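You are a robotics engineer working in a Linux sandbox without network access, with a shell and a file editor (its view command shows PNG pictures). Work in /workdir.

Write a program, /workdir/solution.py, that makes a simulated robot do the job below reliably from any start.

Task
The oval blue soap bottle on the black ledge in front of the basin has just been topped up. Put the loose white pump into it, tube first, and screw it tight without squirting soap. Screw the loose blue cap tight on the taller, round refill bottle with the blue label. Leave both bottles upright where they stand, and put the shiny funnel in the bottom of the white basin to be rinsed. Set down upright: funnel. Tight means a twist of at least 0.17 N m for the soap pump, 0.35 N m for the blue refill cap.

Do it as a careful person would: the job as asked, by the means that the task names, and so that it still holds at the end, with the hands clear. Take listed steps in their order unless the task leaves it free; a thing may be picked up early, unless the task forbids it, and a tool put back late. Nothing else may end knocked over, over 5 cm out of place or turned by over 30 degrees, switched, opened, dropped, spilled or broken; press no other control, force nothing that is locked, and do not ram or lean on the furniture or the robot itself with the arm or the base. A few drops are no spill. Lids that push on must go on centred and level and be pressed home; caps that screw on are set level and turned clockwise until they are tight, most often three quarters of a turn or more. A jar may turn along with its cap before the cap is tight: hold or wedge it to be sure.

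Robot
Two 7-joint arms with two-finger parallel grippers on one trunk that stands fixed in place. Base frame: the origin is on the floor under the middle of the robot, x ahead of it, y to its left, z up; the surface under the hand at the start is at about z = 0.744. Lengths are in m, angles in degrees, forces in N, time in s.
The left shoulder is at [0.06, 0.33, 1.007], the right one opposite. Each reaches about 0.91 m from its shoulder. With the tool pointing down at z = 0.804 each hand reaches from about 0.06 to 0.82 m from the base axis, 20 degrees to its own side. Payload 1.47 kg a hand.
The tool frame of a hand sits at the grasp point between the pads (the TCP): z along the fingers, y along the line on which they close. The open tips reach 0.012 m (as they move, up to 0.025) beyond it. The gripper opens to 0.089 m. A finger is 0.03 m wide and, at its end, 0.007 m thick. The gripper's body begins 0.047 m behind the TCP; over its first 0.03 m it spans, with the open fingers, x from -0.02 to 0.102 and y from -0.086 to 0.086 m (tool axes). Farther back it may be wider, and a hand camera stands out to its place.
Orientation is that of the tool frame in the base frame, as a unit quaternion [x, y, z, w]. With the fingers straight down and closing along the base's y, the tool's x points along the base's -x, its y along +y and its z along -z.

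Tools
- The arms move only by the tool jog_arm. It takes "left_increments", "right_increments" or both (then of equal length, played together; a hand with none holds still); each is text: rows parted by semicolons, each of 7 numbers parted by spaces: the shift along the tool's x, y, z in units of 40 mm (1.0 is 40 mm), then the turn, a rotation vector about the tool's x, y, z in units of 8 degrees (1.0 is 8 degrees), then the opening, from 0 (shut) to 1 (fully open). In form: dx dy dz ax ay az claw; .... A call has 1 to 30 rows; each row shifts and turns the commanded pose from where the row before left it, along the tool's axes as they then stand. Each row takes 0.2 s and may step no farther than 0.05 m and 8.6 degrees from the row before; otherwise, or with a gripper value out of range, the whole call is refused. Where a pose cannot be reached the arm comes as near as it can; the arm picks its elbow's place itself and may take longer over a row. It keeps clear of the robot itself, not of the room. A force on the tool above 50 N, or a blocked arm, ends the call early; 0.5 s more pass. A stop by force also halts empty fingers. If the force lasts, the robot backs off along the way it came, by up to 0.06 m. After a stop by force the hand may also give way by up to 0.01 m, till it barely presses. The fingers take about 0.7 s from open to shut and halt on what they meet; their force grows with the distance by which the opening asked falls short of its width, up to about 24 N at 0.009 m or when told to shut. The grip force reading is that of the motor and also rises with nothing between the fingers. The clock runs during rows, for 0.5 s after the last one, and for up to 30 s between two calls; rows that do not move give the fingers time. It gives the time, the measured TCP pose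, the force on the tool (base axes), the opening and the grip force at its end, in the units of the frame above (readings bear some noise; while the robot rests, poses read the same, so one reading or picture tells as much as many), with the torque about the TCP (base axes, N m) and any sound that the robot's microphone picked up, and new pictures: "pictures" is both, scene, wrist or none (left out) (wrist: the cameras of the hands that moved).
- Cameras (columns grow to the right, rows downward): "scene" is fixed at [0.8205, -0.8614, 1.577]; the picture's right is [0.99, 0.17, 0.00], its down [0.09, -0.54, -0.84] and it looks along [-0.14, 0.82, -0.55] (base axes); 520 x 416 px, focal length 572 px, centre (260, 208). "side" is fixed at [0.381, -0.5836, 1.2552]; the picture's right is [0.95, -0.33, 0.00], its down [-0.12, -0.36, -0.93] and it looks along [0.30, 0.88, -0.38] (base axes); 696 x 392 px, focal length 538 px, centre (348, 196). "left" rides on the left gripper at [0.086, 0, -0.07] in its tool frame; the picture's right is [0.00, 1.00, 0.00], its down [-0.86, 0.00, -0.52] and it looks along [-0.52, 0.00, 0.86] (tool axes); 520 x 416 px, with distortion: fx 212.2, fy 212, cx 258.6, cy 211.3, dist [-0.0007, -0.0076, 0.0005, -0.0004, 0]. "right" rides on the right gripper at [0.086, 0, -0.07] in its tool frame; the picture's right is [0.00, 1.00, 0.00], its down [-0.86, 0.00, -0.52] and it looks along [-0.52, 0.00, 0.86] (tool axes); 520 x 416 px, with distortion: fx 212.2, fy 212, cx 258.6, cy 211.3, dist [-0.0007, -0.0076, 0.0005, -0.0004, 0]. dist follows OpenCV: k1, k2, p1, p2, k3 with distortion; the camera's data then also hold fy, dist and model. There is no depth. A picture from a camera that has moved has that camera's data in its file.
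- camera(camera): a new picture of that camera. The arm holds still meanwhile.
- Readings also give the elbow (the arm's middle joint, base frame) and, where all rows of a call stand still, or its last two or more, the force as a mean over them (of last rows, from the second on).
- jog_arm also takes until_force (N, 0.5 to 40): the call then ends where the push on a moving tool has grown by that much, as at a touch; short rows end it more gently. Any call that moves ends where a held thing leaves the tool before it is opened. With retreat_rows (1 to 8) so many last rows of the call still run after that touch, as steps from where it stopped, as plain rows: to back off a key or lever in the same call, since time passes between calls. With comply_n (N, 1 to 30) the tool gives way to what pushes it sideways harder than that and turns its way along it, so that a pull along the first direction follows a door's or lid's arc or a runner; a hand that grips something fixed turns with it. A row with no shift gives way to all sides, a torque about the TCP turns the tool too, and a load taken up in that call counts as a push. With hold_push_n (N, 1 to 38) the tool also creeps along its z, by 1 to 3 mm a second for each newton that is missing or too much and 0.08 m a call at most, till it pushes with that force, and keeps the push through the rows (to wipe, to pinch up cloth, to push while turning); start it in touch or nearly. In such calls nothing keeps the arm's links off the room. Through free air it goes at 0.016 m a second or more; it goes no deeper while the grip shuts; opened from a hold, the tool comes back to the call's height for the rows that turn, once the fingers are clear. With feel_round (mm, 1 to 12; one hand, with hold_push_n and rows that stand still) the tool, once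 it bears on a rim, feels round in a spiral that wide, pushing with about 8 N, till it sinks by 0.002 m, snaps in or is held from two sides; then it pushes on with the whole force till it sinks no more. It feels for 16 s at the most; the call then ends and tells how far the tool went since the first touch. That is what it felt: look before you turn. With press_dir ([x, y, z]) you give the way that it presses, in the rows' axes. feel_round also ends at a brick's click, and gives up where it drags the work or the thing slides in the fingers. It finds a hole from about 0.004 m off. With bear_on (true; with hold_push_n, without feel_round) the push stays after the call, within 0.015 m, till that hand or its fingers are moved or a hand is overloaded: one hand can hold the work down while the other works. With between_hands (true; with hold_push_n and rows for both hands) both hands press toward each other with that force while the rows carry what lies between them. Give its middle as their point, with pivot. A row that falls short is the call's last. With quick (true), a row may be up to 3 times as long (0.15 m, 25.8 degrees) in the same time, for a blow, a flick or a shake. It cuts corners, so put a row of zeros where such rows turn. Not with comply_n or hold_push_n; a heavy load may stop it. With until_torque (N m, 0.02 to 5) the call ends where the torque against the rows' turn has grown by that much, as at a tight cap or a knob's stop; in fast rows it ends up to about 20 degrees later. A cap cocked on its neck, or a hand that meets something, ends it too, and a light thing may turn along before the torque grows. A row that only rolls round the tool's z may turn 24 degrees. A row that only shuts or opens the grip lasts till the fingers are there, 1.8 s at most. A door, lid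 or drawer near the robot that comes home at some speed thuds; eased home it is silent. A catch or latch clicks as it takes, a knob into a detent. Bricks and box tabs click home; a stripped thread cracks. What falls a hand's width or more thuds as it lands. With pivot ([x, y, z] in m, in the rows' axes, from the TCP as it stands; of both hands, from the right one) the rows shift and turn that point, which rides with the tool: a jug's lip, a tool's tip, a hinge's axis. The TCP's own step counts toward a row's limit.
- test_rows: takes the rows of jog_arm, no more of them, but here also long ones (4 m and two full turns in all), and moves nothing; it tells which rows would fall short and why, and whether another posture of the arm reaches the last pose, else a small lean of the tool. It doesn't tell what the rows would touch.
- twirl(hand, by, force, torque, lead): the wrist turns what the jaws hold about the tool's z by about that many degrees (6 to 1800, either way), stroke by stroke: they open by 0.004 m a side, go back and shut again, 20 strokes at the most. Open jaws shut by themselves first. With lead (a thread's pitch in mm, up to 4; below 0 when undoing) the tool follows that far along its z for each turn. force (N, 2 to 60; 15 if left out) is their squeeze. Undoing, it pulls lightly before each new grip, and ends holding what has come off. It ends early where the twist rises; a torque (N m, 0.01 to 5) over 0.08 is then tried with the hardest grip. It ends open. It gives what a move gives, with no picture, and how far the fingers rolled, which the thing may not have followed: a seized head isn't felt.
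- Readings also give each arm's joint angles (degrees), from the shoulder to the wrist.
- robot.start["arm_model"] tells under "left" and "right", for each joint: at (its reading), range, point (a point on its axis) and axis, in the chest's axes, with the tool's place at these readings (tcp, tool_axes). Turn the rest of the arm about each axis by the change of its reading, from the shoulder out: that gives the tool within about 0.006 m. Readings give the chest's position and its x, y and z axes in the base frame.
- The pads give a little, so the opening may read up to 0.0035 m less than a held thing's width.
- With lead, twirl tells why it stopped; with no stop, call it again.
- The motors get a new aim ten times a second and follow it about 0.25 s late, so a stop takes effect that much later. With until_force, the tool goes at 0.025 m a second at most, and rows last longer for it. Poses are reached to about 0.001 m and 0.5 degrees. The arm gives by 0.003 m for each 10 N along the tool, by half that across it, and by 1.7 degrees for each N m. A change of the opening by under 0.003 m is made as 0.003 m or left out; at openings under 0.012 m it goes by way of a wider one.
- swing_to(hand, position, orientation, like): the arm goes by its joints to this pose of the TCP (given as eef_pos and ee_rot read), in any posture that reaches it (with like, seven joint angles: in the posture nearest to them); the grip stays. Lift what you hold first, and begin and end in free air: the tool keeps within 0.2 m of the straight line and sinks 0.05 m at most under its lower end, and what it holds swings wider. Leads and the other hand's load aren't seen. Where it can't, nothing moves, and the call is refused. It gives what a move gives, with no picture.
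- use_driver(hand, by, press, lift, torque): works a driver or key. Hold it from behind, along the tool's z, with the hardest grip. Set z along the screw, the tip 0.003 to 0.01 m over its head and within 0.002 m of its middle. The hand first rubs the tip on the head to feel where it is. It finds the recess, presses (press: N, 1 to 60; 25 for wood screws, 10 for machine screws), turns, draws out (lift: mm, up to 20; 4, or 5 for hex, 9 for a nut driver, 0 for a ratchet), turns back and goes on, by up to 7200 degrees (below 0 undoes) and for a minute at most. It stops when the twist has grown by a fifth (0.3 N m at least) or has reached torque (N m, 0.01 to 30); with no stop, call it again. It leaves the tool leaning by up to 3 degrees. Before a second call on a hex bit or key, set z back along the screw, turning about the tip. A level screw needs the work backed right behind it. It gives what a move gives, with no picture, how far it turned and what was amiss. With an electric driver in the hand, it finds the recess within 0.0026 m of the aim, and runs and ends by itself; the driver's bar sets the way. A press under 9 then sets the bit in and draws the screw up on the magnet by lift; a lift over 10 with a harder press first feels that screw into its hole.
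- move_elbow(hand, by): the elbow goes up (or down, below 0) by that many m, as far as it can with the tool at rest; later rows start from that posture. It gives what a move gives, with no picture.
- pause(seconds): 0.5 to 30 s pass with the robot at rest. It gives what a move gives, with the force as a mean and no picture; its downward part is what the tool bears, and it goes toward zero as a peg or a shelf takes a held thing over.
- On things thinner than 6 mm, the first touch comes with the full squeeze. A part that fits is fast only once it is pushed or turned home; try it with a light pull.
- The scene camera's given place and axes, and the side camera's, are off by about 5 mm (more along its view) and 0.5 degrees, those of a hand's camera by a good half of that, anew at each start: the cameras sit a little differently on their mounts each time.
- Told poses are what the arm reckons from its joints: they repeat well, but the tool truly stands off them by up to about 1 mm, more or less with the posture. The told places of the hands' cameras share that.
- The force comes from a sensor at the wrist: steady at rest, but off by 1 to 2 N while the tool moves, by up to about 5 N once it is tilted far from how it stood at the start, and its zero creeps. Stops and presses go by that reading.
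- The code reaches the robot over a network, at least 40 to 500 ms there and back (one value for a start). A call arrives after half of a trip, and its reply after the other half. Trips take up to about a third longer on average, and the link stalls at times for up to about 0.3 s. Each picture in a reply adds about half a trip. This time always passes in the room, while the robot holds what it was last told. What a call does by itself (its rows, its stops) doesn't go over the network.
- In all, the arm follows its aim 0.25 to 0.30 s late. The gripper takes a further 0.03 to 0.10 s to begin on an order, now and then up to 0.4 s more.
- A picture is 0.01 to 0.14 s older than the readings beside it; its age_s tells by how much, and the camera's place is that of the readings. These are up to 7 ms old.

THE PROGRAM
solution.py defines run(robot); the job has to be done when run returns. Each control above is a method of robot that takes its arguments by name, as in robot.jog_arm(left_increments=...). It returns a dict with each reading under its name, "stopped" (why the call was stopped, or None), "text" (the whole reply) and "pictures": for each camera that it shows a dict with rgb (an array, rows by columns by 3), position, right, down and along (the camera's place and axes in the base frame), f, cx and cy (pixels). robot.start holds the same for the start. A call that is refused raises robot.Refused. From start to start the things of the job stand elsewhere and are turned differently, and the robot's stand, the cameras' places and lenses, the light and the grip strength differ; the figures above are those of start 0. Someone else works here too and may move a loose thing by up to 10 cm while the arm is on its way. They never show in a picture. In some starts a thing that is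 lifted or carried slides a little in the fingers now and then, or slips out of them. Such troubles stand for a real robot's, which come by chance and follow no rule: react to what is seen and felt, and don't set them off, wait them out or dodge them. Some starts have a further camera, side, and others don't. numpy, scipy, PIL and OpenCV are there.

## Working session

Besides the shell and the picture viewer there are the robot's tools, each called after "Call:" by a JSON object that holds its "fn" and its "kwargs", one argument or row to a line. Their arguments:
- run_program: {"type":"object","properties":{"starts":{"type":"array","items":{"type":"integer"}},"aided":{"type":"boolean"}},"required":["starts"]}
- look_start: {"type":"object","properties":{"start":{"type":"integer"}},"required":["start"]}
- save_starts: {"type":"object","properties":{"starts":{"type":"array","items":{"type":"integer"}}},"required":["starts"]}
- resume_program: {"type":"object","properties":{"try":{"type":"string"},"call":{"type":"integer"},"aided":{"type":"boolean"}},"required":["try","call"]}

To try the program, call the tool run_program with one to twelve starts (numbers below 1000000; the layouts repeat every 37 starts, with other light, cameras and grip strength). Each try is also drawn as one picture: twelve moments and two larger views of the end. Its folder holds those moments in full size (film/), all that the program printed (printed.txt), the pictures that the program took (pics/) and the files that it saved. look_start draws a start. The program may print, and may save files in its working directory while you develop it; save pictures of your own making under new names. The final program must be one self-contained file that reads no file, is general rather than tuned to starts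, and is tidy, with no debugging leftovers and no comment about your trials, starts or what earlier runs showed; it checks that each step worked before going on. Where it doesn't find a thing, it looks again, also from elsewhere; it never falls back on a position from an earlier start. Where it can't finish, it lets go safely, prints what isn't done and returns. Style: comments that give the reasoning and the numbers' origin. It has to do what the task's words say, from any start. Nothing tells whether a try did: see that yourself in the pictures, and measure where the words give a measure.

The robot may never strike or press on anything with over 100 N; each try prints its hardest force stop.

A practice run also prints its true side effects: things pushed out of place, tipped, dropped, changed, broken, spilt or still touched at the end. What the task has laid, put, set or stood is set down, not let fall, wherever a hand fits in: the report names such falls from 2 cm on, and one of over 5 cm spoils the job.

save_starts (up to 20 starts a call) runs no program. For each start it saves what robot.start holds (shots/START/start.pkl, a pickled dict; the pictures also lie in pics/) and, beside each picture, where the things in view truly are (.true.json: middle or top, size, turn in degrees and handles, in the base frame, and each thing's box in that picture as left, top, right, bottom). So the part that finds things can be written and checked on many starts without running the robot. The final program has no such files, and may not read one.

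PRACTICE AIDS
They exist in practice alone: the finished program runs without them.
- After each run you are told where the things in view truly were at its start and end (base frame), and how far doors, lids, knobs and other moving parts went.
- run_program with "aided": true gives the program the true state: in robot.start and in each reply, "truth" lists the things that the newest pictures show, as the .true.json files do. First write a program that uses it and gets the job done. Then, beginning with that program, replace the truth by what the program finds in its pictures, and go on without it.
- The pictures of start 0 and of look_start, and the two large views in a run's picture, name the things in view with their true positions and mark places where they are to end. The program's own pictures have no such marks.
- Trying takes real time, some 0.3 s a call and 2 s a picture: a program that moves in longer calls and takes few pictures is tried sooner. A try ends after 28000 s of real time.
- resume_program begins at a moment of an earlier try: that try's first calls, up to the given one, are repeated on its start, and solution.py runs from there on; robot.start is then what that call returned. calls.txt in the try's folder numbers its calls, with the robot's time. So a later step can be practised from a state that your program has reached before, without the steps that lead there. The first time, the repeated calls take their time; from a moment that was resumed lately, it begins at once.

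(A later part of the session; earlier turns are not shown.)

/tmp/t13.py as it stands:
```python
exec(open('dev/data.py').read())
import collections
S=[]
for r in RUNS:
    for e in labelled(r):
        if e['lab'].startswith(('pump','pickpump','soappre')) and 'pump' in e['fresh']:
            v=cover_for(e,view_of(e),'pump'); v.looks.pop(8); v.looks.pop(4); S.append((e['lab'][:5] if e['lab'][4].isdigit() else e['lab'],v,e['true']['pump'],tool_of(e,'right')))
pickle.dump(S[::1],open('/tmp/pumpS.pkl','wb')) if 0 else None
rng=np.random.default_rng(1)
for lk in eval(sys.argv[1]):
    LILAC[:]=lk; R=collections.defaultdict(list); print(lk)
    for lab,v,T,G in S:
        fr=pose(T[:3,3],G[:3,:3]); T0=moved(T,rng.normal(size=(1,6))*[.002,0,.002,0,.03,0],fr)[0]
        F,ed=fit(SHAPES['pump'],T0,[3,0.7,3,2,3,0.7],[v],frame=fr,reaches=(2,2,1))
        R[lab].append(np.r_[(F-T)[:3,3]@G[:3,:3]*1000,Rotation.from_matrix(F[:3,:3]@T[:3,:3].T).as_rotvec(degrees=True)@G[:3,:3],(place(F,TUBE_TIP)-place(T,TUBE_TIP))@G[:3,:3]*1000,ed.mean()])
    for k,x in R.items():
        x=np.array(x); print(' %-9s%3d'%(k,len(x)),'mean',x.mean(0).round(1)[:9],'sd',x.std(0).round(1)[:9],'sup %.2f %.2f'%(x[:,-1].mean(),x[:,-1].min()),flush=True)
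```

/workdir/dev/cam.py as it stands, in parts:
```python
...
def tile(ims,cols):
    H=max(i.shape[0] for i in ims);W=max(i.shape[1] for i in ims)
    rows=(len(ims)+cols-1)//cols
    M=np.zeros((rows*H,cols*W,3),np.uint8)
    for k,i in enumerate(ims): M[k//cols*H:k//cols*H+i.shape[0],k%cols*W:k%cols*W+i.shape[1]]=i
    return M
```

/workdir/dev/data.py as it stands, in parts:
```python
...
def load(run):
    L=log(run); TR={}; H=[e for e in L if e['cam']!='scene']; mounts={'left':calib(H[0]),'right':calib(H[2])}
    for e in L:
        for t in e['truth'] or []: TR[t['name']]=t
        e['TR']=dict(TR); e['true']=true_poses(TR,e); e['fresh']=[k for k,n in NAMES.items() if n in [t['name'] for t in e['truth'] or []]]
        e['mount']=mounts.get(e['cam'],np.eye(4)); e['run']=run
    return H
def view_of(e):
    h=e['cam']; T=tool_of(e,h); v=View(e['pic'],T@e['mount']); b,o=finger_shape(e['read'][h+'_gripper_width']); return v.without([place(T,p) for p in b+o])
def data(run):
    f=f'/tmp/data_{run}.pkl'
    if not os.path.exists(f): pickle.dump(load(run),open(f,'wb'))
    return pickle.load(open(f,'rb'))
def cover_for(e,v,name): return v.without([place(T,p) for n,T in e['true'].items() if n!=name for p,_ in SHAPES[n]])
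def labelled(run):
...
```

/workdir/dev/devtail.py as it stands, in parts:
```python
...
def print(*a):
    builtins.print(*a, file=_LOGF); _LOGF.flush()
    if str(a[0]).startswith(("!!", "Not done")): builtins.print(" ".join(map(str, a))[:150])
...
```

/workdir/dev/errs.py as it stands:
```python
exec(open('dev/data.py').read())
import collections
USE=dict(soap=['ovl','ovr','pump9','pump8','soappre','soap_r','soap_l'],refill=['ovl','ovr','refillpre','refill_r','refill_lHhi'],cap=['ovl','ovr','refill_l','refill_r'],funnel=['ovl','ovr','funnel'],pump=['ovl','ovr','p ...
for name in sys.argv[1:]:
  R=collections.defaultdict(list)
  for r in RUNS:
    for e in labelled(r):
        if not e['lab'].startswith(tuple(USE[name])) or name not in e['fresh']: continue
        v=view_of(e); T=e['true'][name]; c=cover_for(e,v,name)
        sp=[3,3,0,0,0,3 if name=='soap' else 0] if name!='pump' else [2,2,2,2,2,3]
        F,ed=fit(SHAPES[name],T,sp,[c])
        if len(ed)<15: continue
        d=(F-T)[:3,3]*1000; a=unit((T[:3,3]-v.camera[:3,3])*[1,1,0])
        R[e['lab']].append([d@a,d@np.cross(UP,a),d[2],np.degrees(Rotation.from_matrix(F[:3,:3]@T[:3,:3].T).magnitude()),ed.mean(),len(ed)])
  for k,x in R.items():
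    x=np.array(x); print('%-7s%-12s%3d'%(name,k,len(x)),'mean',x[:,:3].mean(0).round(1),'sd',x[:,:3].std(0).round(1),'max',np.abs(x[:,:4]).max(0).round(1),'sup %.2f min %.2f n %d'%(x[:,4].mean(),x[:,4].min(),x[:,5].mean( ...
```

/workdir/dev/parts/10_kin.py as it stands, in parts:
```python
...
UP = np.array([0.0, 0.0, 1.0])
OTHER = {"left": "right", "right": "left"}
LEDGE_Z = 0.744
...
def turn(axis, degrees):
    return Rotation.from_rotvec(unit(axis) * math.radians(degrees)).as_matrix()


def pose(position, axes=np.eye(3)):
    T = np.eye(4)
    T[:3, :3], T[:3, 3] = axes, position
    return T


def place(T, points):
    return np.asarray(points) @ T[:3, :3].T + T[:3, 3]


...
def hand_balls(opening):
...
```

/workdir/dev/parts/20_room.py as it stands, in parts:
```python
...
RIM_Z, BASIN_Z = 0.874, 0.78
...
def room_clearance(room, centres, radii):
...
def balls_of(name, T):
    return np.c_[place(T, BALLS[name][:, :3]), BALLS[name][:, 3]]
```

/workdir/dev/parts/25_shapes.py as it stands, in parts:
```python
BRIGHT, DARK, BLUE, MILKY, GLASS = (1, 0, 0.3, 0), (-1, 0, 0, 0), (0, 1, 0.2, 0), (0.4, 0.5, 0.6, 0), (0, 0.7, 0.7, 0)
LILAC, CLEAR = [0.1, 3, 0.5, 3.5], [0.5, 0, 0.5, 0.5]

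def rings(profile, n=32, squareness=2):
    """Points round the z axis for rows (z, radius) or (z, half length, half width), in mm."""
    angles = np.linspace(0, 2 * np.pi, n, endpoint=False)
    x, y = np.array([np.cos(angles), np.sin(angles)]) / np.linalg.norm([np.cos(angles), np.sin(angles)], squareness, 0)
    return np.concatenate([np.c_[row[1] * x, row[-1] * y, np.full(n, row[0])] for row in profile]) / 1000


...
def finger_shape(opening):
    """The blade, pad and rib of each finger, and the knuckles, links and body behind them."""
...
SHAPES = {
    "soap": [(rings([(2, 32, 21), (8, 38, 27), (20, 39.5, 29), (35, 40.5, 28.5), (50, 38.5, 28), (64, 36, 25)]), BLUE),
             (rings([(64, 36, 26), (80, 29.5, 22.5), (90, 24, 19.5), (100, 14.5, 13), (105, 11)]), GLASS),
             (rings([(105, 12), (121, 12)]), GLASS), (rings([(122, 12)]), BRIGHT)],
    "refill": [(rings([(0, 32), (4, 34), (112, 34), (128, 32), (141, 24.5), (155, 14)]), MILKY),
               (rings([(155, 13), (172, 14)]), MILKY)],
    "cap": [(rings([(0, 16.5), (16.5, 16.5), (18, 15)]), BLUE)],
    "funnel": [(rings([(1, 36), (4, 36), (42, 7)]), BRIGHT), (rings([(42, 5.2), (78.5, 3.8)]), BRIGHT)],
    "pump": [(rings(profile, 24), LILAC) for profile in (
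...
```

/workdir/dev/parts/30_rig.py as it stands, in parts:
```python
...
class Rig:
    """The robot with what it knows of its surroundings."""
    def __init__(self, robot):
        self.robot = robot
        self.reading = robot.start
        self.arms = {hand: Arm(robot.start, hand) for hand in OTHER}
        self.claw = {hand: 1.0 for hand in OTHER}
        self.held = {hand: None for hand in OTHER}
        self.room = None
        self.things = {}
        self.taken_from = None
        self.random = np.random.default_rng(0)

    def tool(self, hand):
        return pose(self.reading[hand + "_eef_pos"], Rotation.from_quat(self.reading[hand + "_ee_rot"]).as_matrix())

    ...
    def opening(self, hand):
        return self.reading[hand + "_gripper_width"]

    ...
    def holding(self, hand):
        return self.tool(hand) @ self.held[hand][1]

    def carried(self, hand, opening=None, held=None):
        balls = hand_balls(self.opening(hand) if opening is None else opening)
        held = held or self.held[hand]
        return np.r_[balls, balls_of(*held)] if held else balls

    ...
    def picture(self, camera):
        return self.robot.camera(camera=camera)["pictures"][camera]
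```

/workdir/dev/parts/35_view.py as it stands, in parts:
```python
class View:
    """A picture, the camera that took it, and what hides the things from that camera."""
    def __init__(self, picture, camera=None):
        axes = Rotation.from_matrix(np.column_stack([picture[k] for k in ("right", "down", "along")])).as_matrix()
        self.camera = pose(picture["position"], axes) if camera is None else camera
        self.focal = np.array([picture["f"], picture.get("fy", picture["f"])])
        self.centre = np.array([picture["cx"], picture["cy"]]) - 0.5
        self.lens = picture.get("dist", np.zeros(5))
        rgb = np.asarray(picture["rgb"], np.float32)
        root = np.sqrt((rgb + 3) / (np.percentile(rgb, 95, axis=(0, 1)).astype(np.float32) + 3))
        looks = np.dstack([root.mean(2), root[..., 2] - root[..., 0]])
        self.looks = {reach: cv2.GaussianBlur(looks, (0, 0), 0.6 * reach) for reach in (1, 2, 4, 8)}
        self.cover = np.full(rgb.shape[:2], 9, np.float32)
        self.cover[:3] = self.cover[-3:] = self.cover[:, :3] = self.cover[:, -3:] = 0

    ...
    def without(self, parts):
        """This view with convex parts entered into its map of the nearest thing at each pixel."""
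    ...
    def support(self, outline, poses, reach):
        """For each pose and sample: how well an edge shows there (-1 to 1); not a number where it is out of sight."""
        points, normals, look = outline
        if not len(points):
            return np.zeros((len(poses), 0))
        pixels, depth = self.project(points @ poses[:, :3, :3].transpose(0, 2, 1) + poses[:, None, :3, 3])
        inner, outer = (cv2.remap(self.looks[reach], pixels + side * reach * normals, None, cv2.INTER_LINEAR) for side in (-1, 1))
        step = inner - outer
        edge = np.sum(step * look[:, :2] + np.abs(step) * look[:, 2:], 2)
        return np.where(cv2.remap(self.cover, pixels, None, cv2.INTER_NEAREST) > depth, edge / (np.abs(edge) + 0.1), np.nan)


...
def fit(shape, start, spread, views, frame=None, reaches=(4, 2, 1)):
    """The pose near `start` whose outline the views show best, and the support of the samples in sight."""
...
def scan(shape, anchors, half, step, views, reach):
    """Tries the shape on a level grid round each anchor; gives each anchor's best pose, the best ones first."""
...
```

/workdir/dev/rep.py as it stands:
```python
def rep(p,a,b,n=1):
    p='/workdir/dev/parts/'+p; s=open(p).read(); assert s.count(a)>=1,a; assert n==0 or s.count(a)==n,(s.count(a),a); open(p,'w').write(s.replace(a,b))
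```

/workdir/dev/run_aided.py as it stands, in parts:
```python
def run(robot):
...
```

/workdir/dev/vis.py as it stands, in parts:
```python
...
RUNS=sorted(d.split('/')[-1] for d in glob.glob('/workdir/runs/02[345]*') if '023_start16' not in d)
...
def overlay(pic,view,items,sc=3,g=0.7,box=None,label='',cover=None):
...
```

View /tmp/m.png

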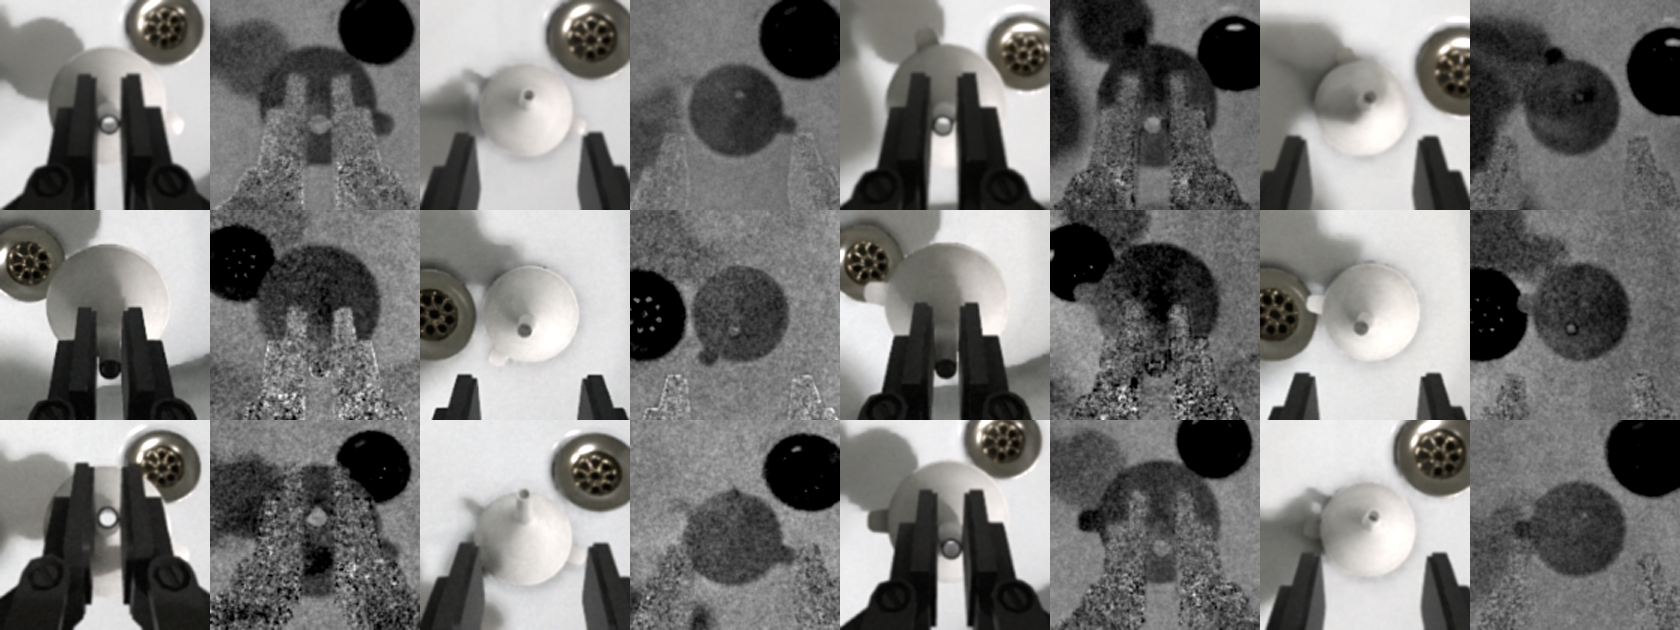

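```bash
cd /workdir; python - <<'E'
import sys; sys.path.insert(0,'dev')
from rep import rep
rep('35_view.py','''        step = inner - outer
        edge = np.sum(step * look[:, :2] + np.abs(step) * look[:, 2:], 2)
''','''        light, blue = np.moveaxis(inner - outer, 2, 0)
        tint = blue * np.minimum(inner, outer)[..., 0] ** 3
        edge = look[:, 0] * light + look[:, 1] * blue + look[:, 2] * np.abs(light) + np.maximum(0, look[:, 3] * tint)
''')
rep('25_shapes.py',"LILAC, CLEAR = [0.1, 3, 0.5, 3.5], [0.5, 0, 0.5, 0.5]","LILAC, CREAM, CLEAR = [0.3, 0, 0.6, 12], [0.3, 0, 0.6, -14], [0.5, 0, 0.6, 0]")
rep('25_shapes.py',"(42, 7)]), BRIGHT), (rings([(42, 5.2), (78.5, 3.8)]), BRIGHT)]","(42, 7)]), CREAM), (rings([(42, 5.2), (78.5, 3.8)]), CREAM)]")
E
python /tmp/t13.py "[[0.3,0,0.6,12],[0.15,0,0.45,16]]" > /tmp/o1.txt 2>&1 & python dev/errs.py funnel > /tmp/o2.txt 2>&1; wait; cut -c1-170 /tmp/o1.txt /tmp/o2.txt
```

```text
[0.3, 0, 0.6, 12]
 pickpump  44 mean [ 1.8 -0.2 -1.9 -1.1  1.9  0.4  2.1 -0.7  1.9] sd [0.6 0.5 1.  1.1 1.3 0.2 0.7 0.7 2.5] sup 0.75 0.70
 pumpheld  44 mean [ 1.6  0.  -1.   0.7  1.3  0.3  1.8 -0.6  1.3] sd [0.5 0.7 0.6 2.6 0.7 0.6 0.6 1.6 1.6] sup 0.65 0.49
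 pump1     21 mean [ 0.4  0.2 -0.5 -0.3  0.1 -0.2  0.4  0.6 -0.1] sd [0.6 0.6 0.6 1.9 0.4 0.2 0.6 0.7 1.1] sup 0.57 0.53
 pump9     67 mean [ 0.6  0.2 -1.   0.3 -0.3 -0.1  0.6  0.4 -1.6] sd [0.7 0.6 0.8 1.8 0.6 0.3 0.7 0.8 1.8] sup 0.58 0.53
 pump8     22 mean [ 0.4  0.1 -0.5  1.1 -0.2  0.2  0.4 -0.5 -1. ] sd [0.7 0.5 0.9 1.7 0.8 0.4 0.7 0.6 2.1] sup 0.52 0.48
 soappre   23 mean [ 0.1  0.1  1.8 -1.9  3.  -0.6  0.7  1.2  7.7] sd [0.6 0.5 1.7 1.7 2.4 0.4 0.8 0.7 5.6] sup 0.50 0.40
[0.15, 0, 0.45, 16]
 pickpump  44 mean [ 1.7 -0.2 -1.6 -1.   1.8  0.4  2.  -0.7  1.9] sd [0.6 0.5 0.9 1.1 1.2 0.2 0.8 0.7 2.4] sup 0.70 0.64
 pumpheld  44 mean [ 1.5  0.  -0.9  0.8  1.3  0.3  1.7 -0.6  1.4] sd [0.5 0.7 0.6 2.8 0.8 0.6 0.6 1.6 1.6] sup 0.60 0.44
 pump1     21 mean [ 0.4  0.2 -0.4 -0.2  0.1 -0.2  0.4  0.6 -0.2] sd [0.6 0.6 0.6 2.  0.4 0.2 0.6 0.7 1. ] sup 0.61 0.57
 pump9     67 mean [ 0.6  0.2 -0.9  0.3 -0.3 -0.1  0.6  0.4 -1.5] sd [0.7 0.6 0.8 1.8 0.7 0.3 0.7 0.8 1.8] sup 0.61 0.54
 pump8     22 mean [ 0.6  0.1 -0.7  0.8 -0.1  0.2  0.6 -0.3 -0.9] sd [0.7 0.5 1.  1.6 0.9 0.3 0.8 0.4 2.6] sup 0.54 0.50
 soappre   23 mean [ 0.1  0.   1.7 -1.7  3.3 -0.5  0.5  1.1  8.2] sd [0.7 0.5 1.5 1.7 1.9 0.4 0.7 0.8 4. ] sup 0.53 0.43
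funnel ovl          22 mean [ 0.6 -0.3  0. ] sd [1.2 1.1 0. ] max [2.6 3.1 0.  0. ] sup 0.69 min 0.55 n 65
funnel ovr          22 mean [-0.3  0.3  0. ] sd [1.6 1.5 0. ] max [3.5 2.8 0.  0. ] sup 0.71 min 0.60 n 84
funnel funnel_l     49 mean [ 0.1 -0.2  0. ] sd [0.6 0.8 0. ] max [1.7 2.  0.  0. ] sup 0.70 min 0.54 n 77
funnel funnel_lH    44 mean [ 0. -0.  0.] sd [0.5 0.8 0. ] max [1.3 2.1 0.  0. ] sup 0.61 min 0.41 n 83
funnel funnel_lHB   44 mean [ 0.3 -0.   0. ] sd [0.9 1.  0. ] max [2.7 2.6 0.  0. ] sup 0.47 min 0.23 n 82
funnel funnel_lB    44 mean [-0.2  1.   0. ] sd [1.6 1.7 0. ] max [3.3 3.5 0.  0. ] sup 0.50 min 0.38 n 90
```

```bash
cd /workdir; python - <<'E'
import sys; sys.path.insert(0,'dev')
from rep import rep
rep('25_shapes.py',"LILAC, CREAM, CLEAR = [0.3, 0, 0.6, 12], [0.3, 0, 0.6, -14], [0.5, 0, 0.6, 0]","LILAC, CREAM, CLEAR = (0.25, 0, 0.5, 14), (0.35, 0, 0.55, -14), (0.5, 0, 0.6, 0)")
rep('30_rig.py','''        self.room = None
''','''        self.mount = {}
        self.room = None
''')
rep('30_rig.py','''    def carried(self''','''    def where(self):
        """The poses of the known things, those in the hands included."""
        return {**self.things, **{held[0]: self.holding(hand) for hand, held in self.held.items() if held}}

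    def carried(self''')
E
cat > dev/parts/40_sight.py <<'E'


SPHERE = rings([(1000 * math.sin(a), 1000 * math.cos(a)) for a in np.radians(range(-75, 76, 30))], 12)
CELLS = ([(x, y, LEDGE_Z) for x in (-0.275, -0.215, -0.155) for y in np.arange(-0.47, 0.26, 0.06)]
         + [(x, y, LEDGE_Z) for x in (-0.455, -0.395, -0.335, -0.095, -0.035) for y in (-0.41, -0.35, -0.29)]
         + [(x, y, BASIN_Z) for x in (-0.09, -0.03, 0.03, 0.09) for y in np.arange(-0.15, 0.16, 0.06)])
LYING = [pose([0, 0, 0.0145], turn(UP, yaw) @ turn([0, 1, 0], 90) @ turn(UP, spin))
         for yaw in range(0, 360, 10) for spin in (76, -76)]
STANCES = {"pump": LYING, "soap": [pose([0, 0, 0], turn(UP, yaw)) for yaw in range(0, 180, 15)]}
CORES = {"pump": [(0.0145 * (SPHERE + UP), BRIGHT)]}
CLEARLY = {"soap": 0.3, "refill": 0.3, "pump": 0.45, "cap": 0.4, "funnel": 0.35}


def look(rig, hand):
    """The view of a hand's camera, less its own gripper and the other arm."""
    T, other = rig.tool(hand), OTHER[hand]
    blades, joints = finger_shape(rig.opening(hand))
    centres, radii = rig.arms[other].balls(rig.joints(other)[None], hand_balls(rig.opening(other)))
    return View(rig.picture(hand), T @ rig.mount[hand]).without(
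        [place(T, part) for part in blades + joints] + [c + r * SPHERE for c, r in zip(centres[0], radii)])


def calibrate(rig, hand):
    """Finds the camera's true place on the hand from the dark fingers in front of the white basin."""
    T, (blades, joints) = rig.tool(hand), finger_shape(rig.opening(hand))
    view = View(rig.picture(hand)).without([place(T, part) for part in joints])
    view.cover = np.where(view.cover < 9, 0, view.cover)
    seen, edges = fit([(part, DARK) for part in blades], T, (2.5, 2.5, 4, 0.3, 0.3, 0.3), [view], view.camera, (8, 4, 2, 1, 1))
    rig.mount[hand] = np.linalg.inv(seen) @ view.camera
    return edges.mean() > 0.5


def apart(rig, name, views):
    """The views less all known things but this one."""
    parts = [place(T, points) for other, T in rig.where().items() if other != name for points, _ in SHAPES[other]]
    return [view.without(parts) for view in views]


def shows(name, edges):
    return len(edges) >= 20 and edges.mean() > CLEARLY[name]


def refit(name, start, views, reach=4, yaw=3):
    return fit(SHAPES[name], start, (reach, reach, 0, 0, 0, yaw if name in STANCES else 0), views)


def free_spot(rig, name, T):
    balls = balls_of(name, T)
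    others = [balls_of(other, P) for other, P in rig.where().items() if other != name]
    room = room_clearance(rig.room, balls[:, :3], np.minimum(balls[:, 3], balls[:, 2] - LEDGE_Z)).min()
    return room > -0.015 and all((cdist(balls[:, :3], near[:, :3]) - balls[:, 3:] - near[:, 3]).min() > -0.01 for near in others)


def candidates(rig, name, views):
    cells = [rig.room @ pose(cell) for cell in CELLS]
    found = []
    for spot in scan(CORES.get(name, SHAPES[name]), cells, 0.03, 0.004, views, 3)[:8]:
        T = scan(SHAPES[name], [spot @ stance for stance in STANCES.get(name, [np.eye(4)])], 0.008, 0.002, views, 2)[0]
        T, edges = refit(name, T, views)
        if len(edges) and free_spot(rig, name, T):
            found.append((T, edges))
    return sorted(found, key=lambda entry: -np.sum(entry[1] - 0.2))
E
sed -i 's/for reach in (1, 2, 4, 8)}/for reach in (1, 2, 3, 4, 8)}/' dev/parts/35_view.py
cat >> dev/data.py <<'E'
class Replay:
    class Refused(Exception): pass
    def __init__(s,run): s.start=pickle.load(open('/workdir/shots/%d/start.pkl'%(int(run.split('start')[1])%37),'rb'))
def rig_at(e,D):
    r=Rig(Replay(e['run'])); r.reading=e['read']; r.room=e['room']; r.mount={'left':D[0]['mount'],'right':D[2]['mount']}; r.things=dict(e['true']); r.held=dict(e['held']); r.picture=lambda c:e['pic']; return r
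def look_at(e,D): return look(rig_at(e,D),e['cam'])
E
cat > /tmp/t14.py <<'E'
exec(open('dev/data.py').read())
for r in RUNS[int(sys.argv[1])::2]:
    D=labelled(r); V=[look_at(D[i],D) for i in (1,3)]; true={**D[1]['true'],**D[3]['true']}; o=[]; t0=time.time()
    for vs in (V,V[:1],V[1:]):
        rig=rig_at(D[3],D); rig.things={}; o=[]
        for name in ("soap","refill","funnel","pump","cap"):
            v=apart(rig,name,vs); c=candidates(rig,name,v); T,ed=c[0]; rig.things[name]=T
            err=np.linalg.norm((T-true[name])[:3,3])*1000; ang=np.degrees(Rotation.from_matrix(T[:3,:3]@true[name][:3,:3].T).magnitude()) if name in STANCES else 0
            f=[(e.mean(),len(e)) for P,e in c if np.linalg.norm((P-true[name])[:3,3])>0.03 and len(e)>=20]
            o.append('%s %.1f/%d %.2f f%.2f'%(name[0],err,min(ang,abs(180-ang)) if name=='soap' else ang,ed.mean(),max(f)[0] if f else 0))
        print(r[9:],len(vs),' | '.join(o),'%.0fs'%(time.time()-t0),flush=True)
E
python /tmp/t14.py 0 > /tmp/o1.txt 2>&1 & python /tmp/t14.py 1 > /tmp/o2.txt 2>&1; wait; cut -c1-170 /tmp/o1.txt /tmp/o2.txt
```

```text
0 2 s 1.9/3 0.43 f0.24 | r 0.8/0 0.58 f0.34 | f 2.2/0 0.72 f0.33 | p 1.5/6 0.68 f0.32 | c 2.0/0 0.61 f0.24 8s
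0 1 s 0.5/8 0.47 f0.36 | r 0.9/0 0.59 f0.42 | f 1.1/0 0.71 f0.35 | p 1.0/6 0.67 f0.33 | c 0.7/0 0.60 f0.21 12s
0 1 s 2.5/6 0.48 f0.31 | r 2.1/0 0.68 f0.28 | f 3.0/0 0.77 f0.34 | p 3.0/6 0.74 f0.35 | c 3.0/0 0.64 f0.24 16s
16 2 s 1.0/4 0.47 f0.24 | r 1.7/0 0.54 f0.27 | f 2.0/0 0.59 f0.36 | p 1.5/6 0.69 f0.30 | c 1.5/0 0.61 f0.24 8s
16 1 s 1.0/7 0.51 f0.35 | r 1.9/0 0.58 f0.29 | f 3.1/0 0.64 f0.44 | p 1.3/6 0.73 f0.34 | c 1.7/0 0.64 f0.27 12s
16 1 s 0.7/4 0.43 f0.31 | r 1.8/0 0.55 f0.28 | f 2.4/0 0.60 f0.34 | p 1.9/6 0.67 f0.38 | c 1.3/0 0.59 f0.25 16s
2 2 s 0.7/5 0.46 f0.23 | r 1.4/0 0.64 f0.29 | f 0.3/0 0.65 f0.34 | p 1.7/6 0.72 f0.32 | c 1.2/0 0.62 f0.21 8s
2 1 s 0.8/8 0.46 f0.35 | r 1.1/0 0.59 f0.30 | f 1.1/0 0.56 f0.34 | p 1.2/6 0.68 f0.34 | c 0.3/0 0.59 f0.20 12s
2 1 s 0.9/5 0.49 f0.33 | r 1.6/0 0.72 f0.31 | f 1.2/0 0.76 f0.36 | p 1.7/6 0.76 f0.35 | c 2.0/0 0.64 f0.22 16s
5 2 s 1.4/2 0.41 f0.21 | r 1.3/0 0.53 f0.34 | f 1.4/0 0.64 f0.34 | p 0.5/6 0.70 f0.31 | c 0.9/0 0.60 f0.22 8s
5 1 s 2.0/8 0.50 f0.30 | r 2.1/0 0.58 f0.33 | f 3.9/0 0.75 f0.40 | p 1.5/6 0.71 f0.34 | c 2.4/0 0.62 f0.26 12s
5 1 s 2.2/3 0.48 f0.32 | r 1.3/0 0.64 f0.36 | f 3.2/0 0.74 f0.38 | p 1.1/6 0.73 f0.33 | c 2.5/0 0.62 f0.22 16s
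7 2 s 0.9/8 0.44 f0.21 | r 1.8/0 0.60 f0.31 | f 1.6/0 0.65 f0.34 | p 1.5/6 0.70 f0.31 | c 1.6/0 0.61 f0.21 8s
7 1 s 0.2/8 0.48 f0.36 | r 2.1/0 0.58 f0.33 | f 1.1/0 0.67 f0.35 | p 0.6/6 0.71 f0.33 | c 0.3/0 0.61 f0.25 12s
7 1 s 2.6/4 0.45 f0.32 | r 2.1/0 0.63 f0.36 | f 2.8/0 0.68 f0.32 | p 2.6/6 0.71 f0.34 | c 2.7/0 0.62 f0.25 16s
10 2 s 0.6/2 0.50 f0.25 | r 0.6/0 0.63 f0.31 | f 0.1/0 0.71 f0.40 | p 1.1/6 0.74 f0.30 | c 0.4/0 0.64 f0.23 8s
10 1 s 0.5/7 0.50 f0.35 | r 1.4/0 0.62 f0.31 | f 1.1/0 0.71 f0.41 | p 0.6/6 0.73 f0.35 | c 0.9/0 0.63 f0.22 11s
10 1 s 0.5/4 0.50 f0.33 | r 1.2/0 0.67 f0.34 | f 1.1/0 0.72 f0.40 | p 1.5/6 0.77 f0.36 | c 0.4/0 0.65 f0.24 15s
12 2 s 0.7/4 0.49 f0.23 | r 0.7/0 0.62 f0.29 | f 0.3/0 0.68 f0.34 | p 0.6/6 0.72 f0.35 | c 0.7/0 0.62 f0.25 8s
12 1 s 0.6/8 0.51 f0.31 | r 3.4/0 0.62 f0.31 | f 1.5/0 0.71 f0.38 | p 1.5/6 0.74 f0.35 | c 0.9/0 0.62 f0.22 12s
12 1 s 0.7/3 0.49 f0.32 | r 0.6/0 0.65 f0.35 | f 1.3/0 0.69 f0.36 | p 1.0/6 0.73 f0.37 | c 0.6/0 0.62 f0.24 16s
14 2 s 0.6/3 0.42 f0.24 | r 0.9/0 0.56 f0.30 | f 1.2/0 0.67 f0.33 | p 1.4/6 0.66 f0.29 | c 0.8/0 0.58 f0.17 8s
14 1 s 0.8/9 0.46 f0.34 | r 3.2/0 0.57 f0.36 | f 0.5/0 0.63 f0.36 | p 1.7/6 0.67 f0.34 | c 0.5/0 0.57 f0.24 12s
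14 1 s 0.9/5 0.41 f0.32 | r 0.3/0 0.59 f0.34 | f 2.0/0 0.71 f0.35 | p 1.6/6 0.67 f0.31 | c 2.1/0 0.60 f0.21 16s
17 2 s 1.0/0 0.49 f0.24 | r 1.7/0 0.62 f0.27 | f 0.4/0 0.77 f0.38 | p 1.1/6 0.74 f0.32 | c 0.2/0 0.64 f0.22 8s
17 1 s 0.7/4 0.50 f0.34 | r 2.9/0 0.63 f0.34 | f 1.4/0 0.78 f0.40 | p 1.4/6 0.75 f0.34 | c 0.5/0 0.64 f0.16 12s
17 1 s 1.1/2 0.48 f0.35 | r 0.6/0 0.65 f0.36 | f 1.0/0 0.78 f0.38 | p 2.2/6 0.73 f0.36 | c 0.8/0 0.65 f0.22 15s
37 2 s 1.9/2 0.45 f0.20 | r 1.7/0 0.61 f0.34 | f 1.8/0 0.73 f0.33 | p 2.1/6 0.72 f0.30 | c 2.1/0 0.62 f0.21 8s
37 1 s 2.0/10 0.50 f0.38 | r 2.5/0 0.63 f0.43 | f 1.4/0 0.76 f0.35 | p 2.8/6 0.74 f0.35 | c 1.8/0 0.63 f0.29 12s
37 1 s 2.8/3 0.48 f0.31 | r 1.1/0 0.68 f0.29 | f 2.8/0 0.76 f0.33 | p 1.7/6 0.73 f0.32 | c 2.8/0 0.63 f0.21 15s
39 2 s 0.5/0 0.42 f0.23 | r 0.8/0 0.59 f0.26 | f 0.8/0 0.62 f0.32 | p 1.8/6 0.66 f0.34 | c 0.5/0 0.59 f0.21 8s
39 1 s 1.3/9 0.44 f0.34 | r 1.0/0 0.56 f0.30 | f 0.2/0 0.55 f0.35 | p 1.3/6 0.65 f0.34 | c 0.9/0 0.58 f0.18 12s
39 1 s 0.4/1 0.42 f0.34 | r 0.8/0 0.64 f0.30 | f 1.5/0 0.69 f0.33 | p 1.7/6 0.68 f0.33 | c 0.5/0 0.60 f0.21 16s
1 2 s 0.8/1 0.43 f0.22 | r 1.1/0 0.59 f0.29 | f 0.4/0 0.67 f0.36 | p 0.9/6 0.66 f0.30 | c 0.7/0 0.59 f0.28 8s
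1 1 s 1.4/8 0.49 f0.34 | r 1.9/0 0.62 f0.30 | f 1.6/0 0.69 f0.37 | p 2.0/6 0.71 f0.35 | c 1.7/0 0.62 f0.20 12s
1 1 s 1.2/3 0.43 f0.34 | r 0.5/0 0.60 f0.35 | f 2.7/0 0.71 f0.34 | p 1.0/6 0.66 f0.33 | c 1.9/0 0.59 f0.21 16s
19 2 s 1.1/5 0.47 f0.23 | r 1.2/0 0.62 f0.32 | f 0.6/0 0.71 f0.35 | p 1.8/6 0.72 f0.42 | c 0.8/0 0.60 f0.00 8s
19 1 s 0.5/2 0.49 f0.35 | r 1.1/0 0.60 f0.31 | f 0.8/0 0.70 f0.38 | p 1.3/6 0.74 f0.34 | c 0.5/0 0.59 f0.00 12s
19 1 s 1.7/4 0.47 f0.30 | r 1.6/0 0.66 f0.36 | f 2.2/0 0.74 f0.36 | p 2.8/6 0.72 f0.32 | c 1.6/0 0.62 f0.16 16s
3 2 s 0.7/2 0.46 f0.23 | r 0.7/0 0.60 f0.25 | f 1.2/0 0.68 f0.34 | p 2.0/6 0.69 f0.31 | c 0.8/0 0.61 f0.20 8s
3 1 s 0.8/3 0.48 f0.34 | r 0.6/0 0.61 f0.29 | f 1.1/0 0.72 f0.38 | p 1.2/6 0.71 f0.34 | c 0.5/0 0.62 f0.27 12s
3 1 s 0.8/3 0.43 f0.31 | r 1.4/0 0.60 f0.27 | f 1.3/0 0.65 f0.31 | p 2.2/6 0.68 f0.34 | c 1.1/0 0.60 f0.20 16s
6 2 s 0.7/4 0.46 f0.23 | r 0.9/0 0.59 f0.27 | f 0.1/0 0.67 f0.34 | p 0.5/6 0.67 f0.33 | c 0.6/0 0.61 f0.21 8s
6 1 s 1.4/9 0.50 f0.36 | r 2.6/0 0.64 f0.28 | f 1.2/0 0.73 f0.37 | p 1.9/5 0.74 f0.32 | c 1.8/0 0.62 f0.24 12s
6 1 s 0.3/2 0.45 f0.33 | r 1.4/0 0.65 f0.36 | f 1.9/0 0.67 f0.36 | p 2.3/6 0.70 f0.39 | c 1.0/0 0.61 f0.22 16s
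8 2 s 1.2/5 0.43 f0.24 | r 0.4/0 0.57 f0.28 | f 0.4/0 0.70 f0.35 | p 0.9/6 0.68 f0.34 | c 0.7/0 0.61 f0.24 8s
8 1 s 0.9/9 0.49 f0.36 | r 1.3/0 0.62 f0.37 | f 1.8/0 0.72 f0.38 | p 1.2/6 0.72 f0.33 | c 1.3/0 0.62 f0.20 12s
8 1 s 1.9/4 0.45 f0.33 | r 2.1/0 0.65 f0.32 | f 2.5/0 0.74 f0.34 | p 3.0/6 0.70 f0.35 | c 2.0/0 0.62 f0.24 15s
11 2 s 0.9/6 0.45 f0.23 | r 1.4/0 0.61 f0.30 | f 2.1/0 0.67 f0.34 | p 1.0/6 0.71 f0.30 | c 2.1/0 0.61 f0.20 8s
11 1 s 0.3/9 0.49 f0.36 | r 1.7/0 0.59 f0.30 | f 1.5/0 0.68 f0.37 | p 0.9/6 0.72 f0.30 | c 1.2/0 0.61 f0.24 12s
11 1 s 2.4/2 0.46 f0.35 | r 1.4/0 0.64 f0.36 | f 3.1/0 0.70 f0.35 | p 1.8/6 0.72 f0.31 | c 3.0/0 0.62 f0.22 16s
13 2 s 0.8/0 0.47 f0.24 | r 1.3/0 0.60 f0.28 | f 1.9/0 0.71 f0.36 | p 2.1/6 0.72 f0.32 | c 1.2/0 0.62 f0.23 8s
13 1 s 1.8/7 0.51 f0.33 | r 2.4/0 0.61 f0.28 | f 2.7/0 0.70 f0.41 | p 2.6/6 0.73 f0.33 | c 2.1/0 0.64 f0.23 11s
13 1 s 0.4/4 0.47 f0.33 | r 1.0/0 0.64 f0.31 | f 0.7/0 0.72 f0.32 | p 1.3/6 0.71 f0.36 | c 1.1/0 0.62 f0.20 15s
15 2 s 1.5/2 0.50 f0.22 | r 1.4/0 0.64 f0.29 | f 2.7/0 0.74 f0.37 | p 2.4/6 0.73 f0.31 | c 2.0/0 0.63 f0.21 8s
15 1 s 1.8/7 0.51 f0.35 | r 1.6/0 0.64 f0.34 | f 2.8/0 0.76 f0.39 | p 1.6/6 0.75 f0.33 | c 1.9/0 0.64 f0.27 11s
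15 1 s 1.8/3 0.51 f0.32 | r 1.8/0 0.68 f0.32 | f 2.6/0 0.73 f0.36 | p 2.4/6 0.75 f0.35 | c 2.5/0 0.63 f0.21 15s
18 2 s 0.6/5 0.44 f0.23 | r 1.4/0 0.57 f0.28 | f 1.7/0 0.60 f0.33 | p 1.1/6 0.67 f0.32 | c 0.7/0 0.60 f0.21 8s
18 1 s 1.0/8 0.49 f0.33 | r 0.3/0 0.57 f0.28 | f 2.9/0 0.62 f0.37 | p 1.5/6 0.70 f0.32 | c 2.1/0 0.60 f0.19 12s
18 1 s 1.0/4 0.41 f0.33 | r 1.9/0 0.61 f0.36 | f 2.6/0 0.65 f0.37 | p 2.6/6 0.68 f0.34 | c 1.4/0 0.61 f0.21 15s
38 2 s 1.3/2 0.45 f0.21 | r 0.7/0 0.61 f0.30 | f 2.6/0 0.71 f0.35 | p 1.2/5 0.72 f0.30 | c 2.1/0 0.61 f0.19 8s
38 1 s 0.2/8 0.47 f0.35 | r 0.2/0 0.59 f0.29 | f 2.1/0 0.66 f0.35 | p 1.2/6 0.69 f0.34 | c 1.4/0 0.60 f0.18 11s
38 1 s 2.2/2 0.47 f0.31 | r 1.2/0 0.65 f0.35 | f 3.8/0 0.77 f0.35 | p 0.9/6 0.73 f0.33 | c 3.0/0 0.62 f0.21 15s
9 2 s 0.4/6 0.44 f0.25 | r 0.3/0 0.60 f0.29 | f 0.9/0 0.68 f0.33 | p 0.6/6 0.69 f0.32 | c 0.9/0 0.61 f0.24 8s
9 1 s 0.6/10 0.48 f0.36 | r 2.4/0 0.61 f0.31 | f 1.9/0 0.65 f0.40 | p 1.5/6 0.71 f0.32 | c 1.4/0 0.62 f0.28 11s
9 1 s 1.1/6 0.43 f0.32 | r 0.7/0 0.62 f0.33 | f 0.9/0 0.73 f0.35 | p 2.3/6 0.69 f0.34 | c 0.6/0 0.61 f0.23 15s
```

```bash
cd /workdir; cat > /tmp/t15.py <<'E'
exec(open('dev/data.py').read())
ims=[]
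for r,idx in (('024_start2',(3,7,23,26)),('025_start10',(1,3,7,25)),('025_start17',(1,3,7,23))):
    D=labelled(r)
    for i in idx:
        e=D[i]; v=cover_for(e,view_of(e),'soap'); T=e['true']['soap']; b=40 if i<8 else 80
        ims.append(overlay(e['pic'],v,[(SHAPES['soap'],T)],sc=240//b,box=b,label=e['lab']))
cv2.imwrite('/tmp/m.png',cam.tile(ims,4))
E
python /tmp/t15.py
```

```text
(no output)
```

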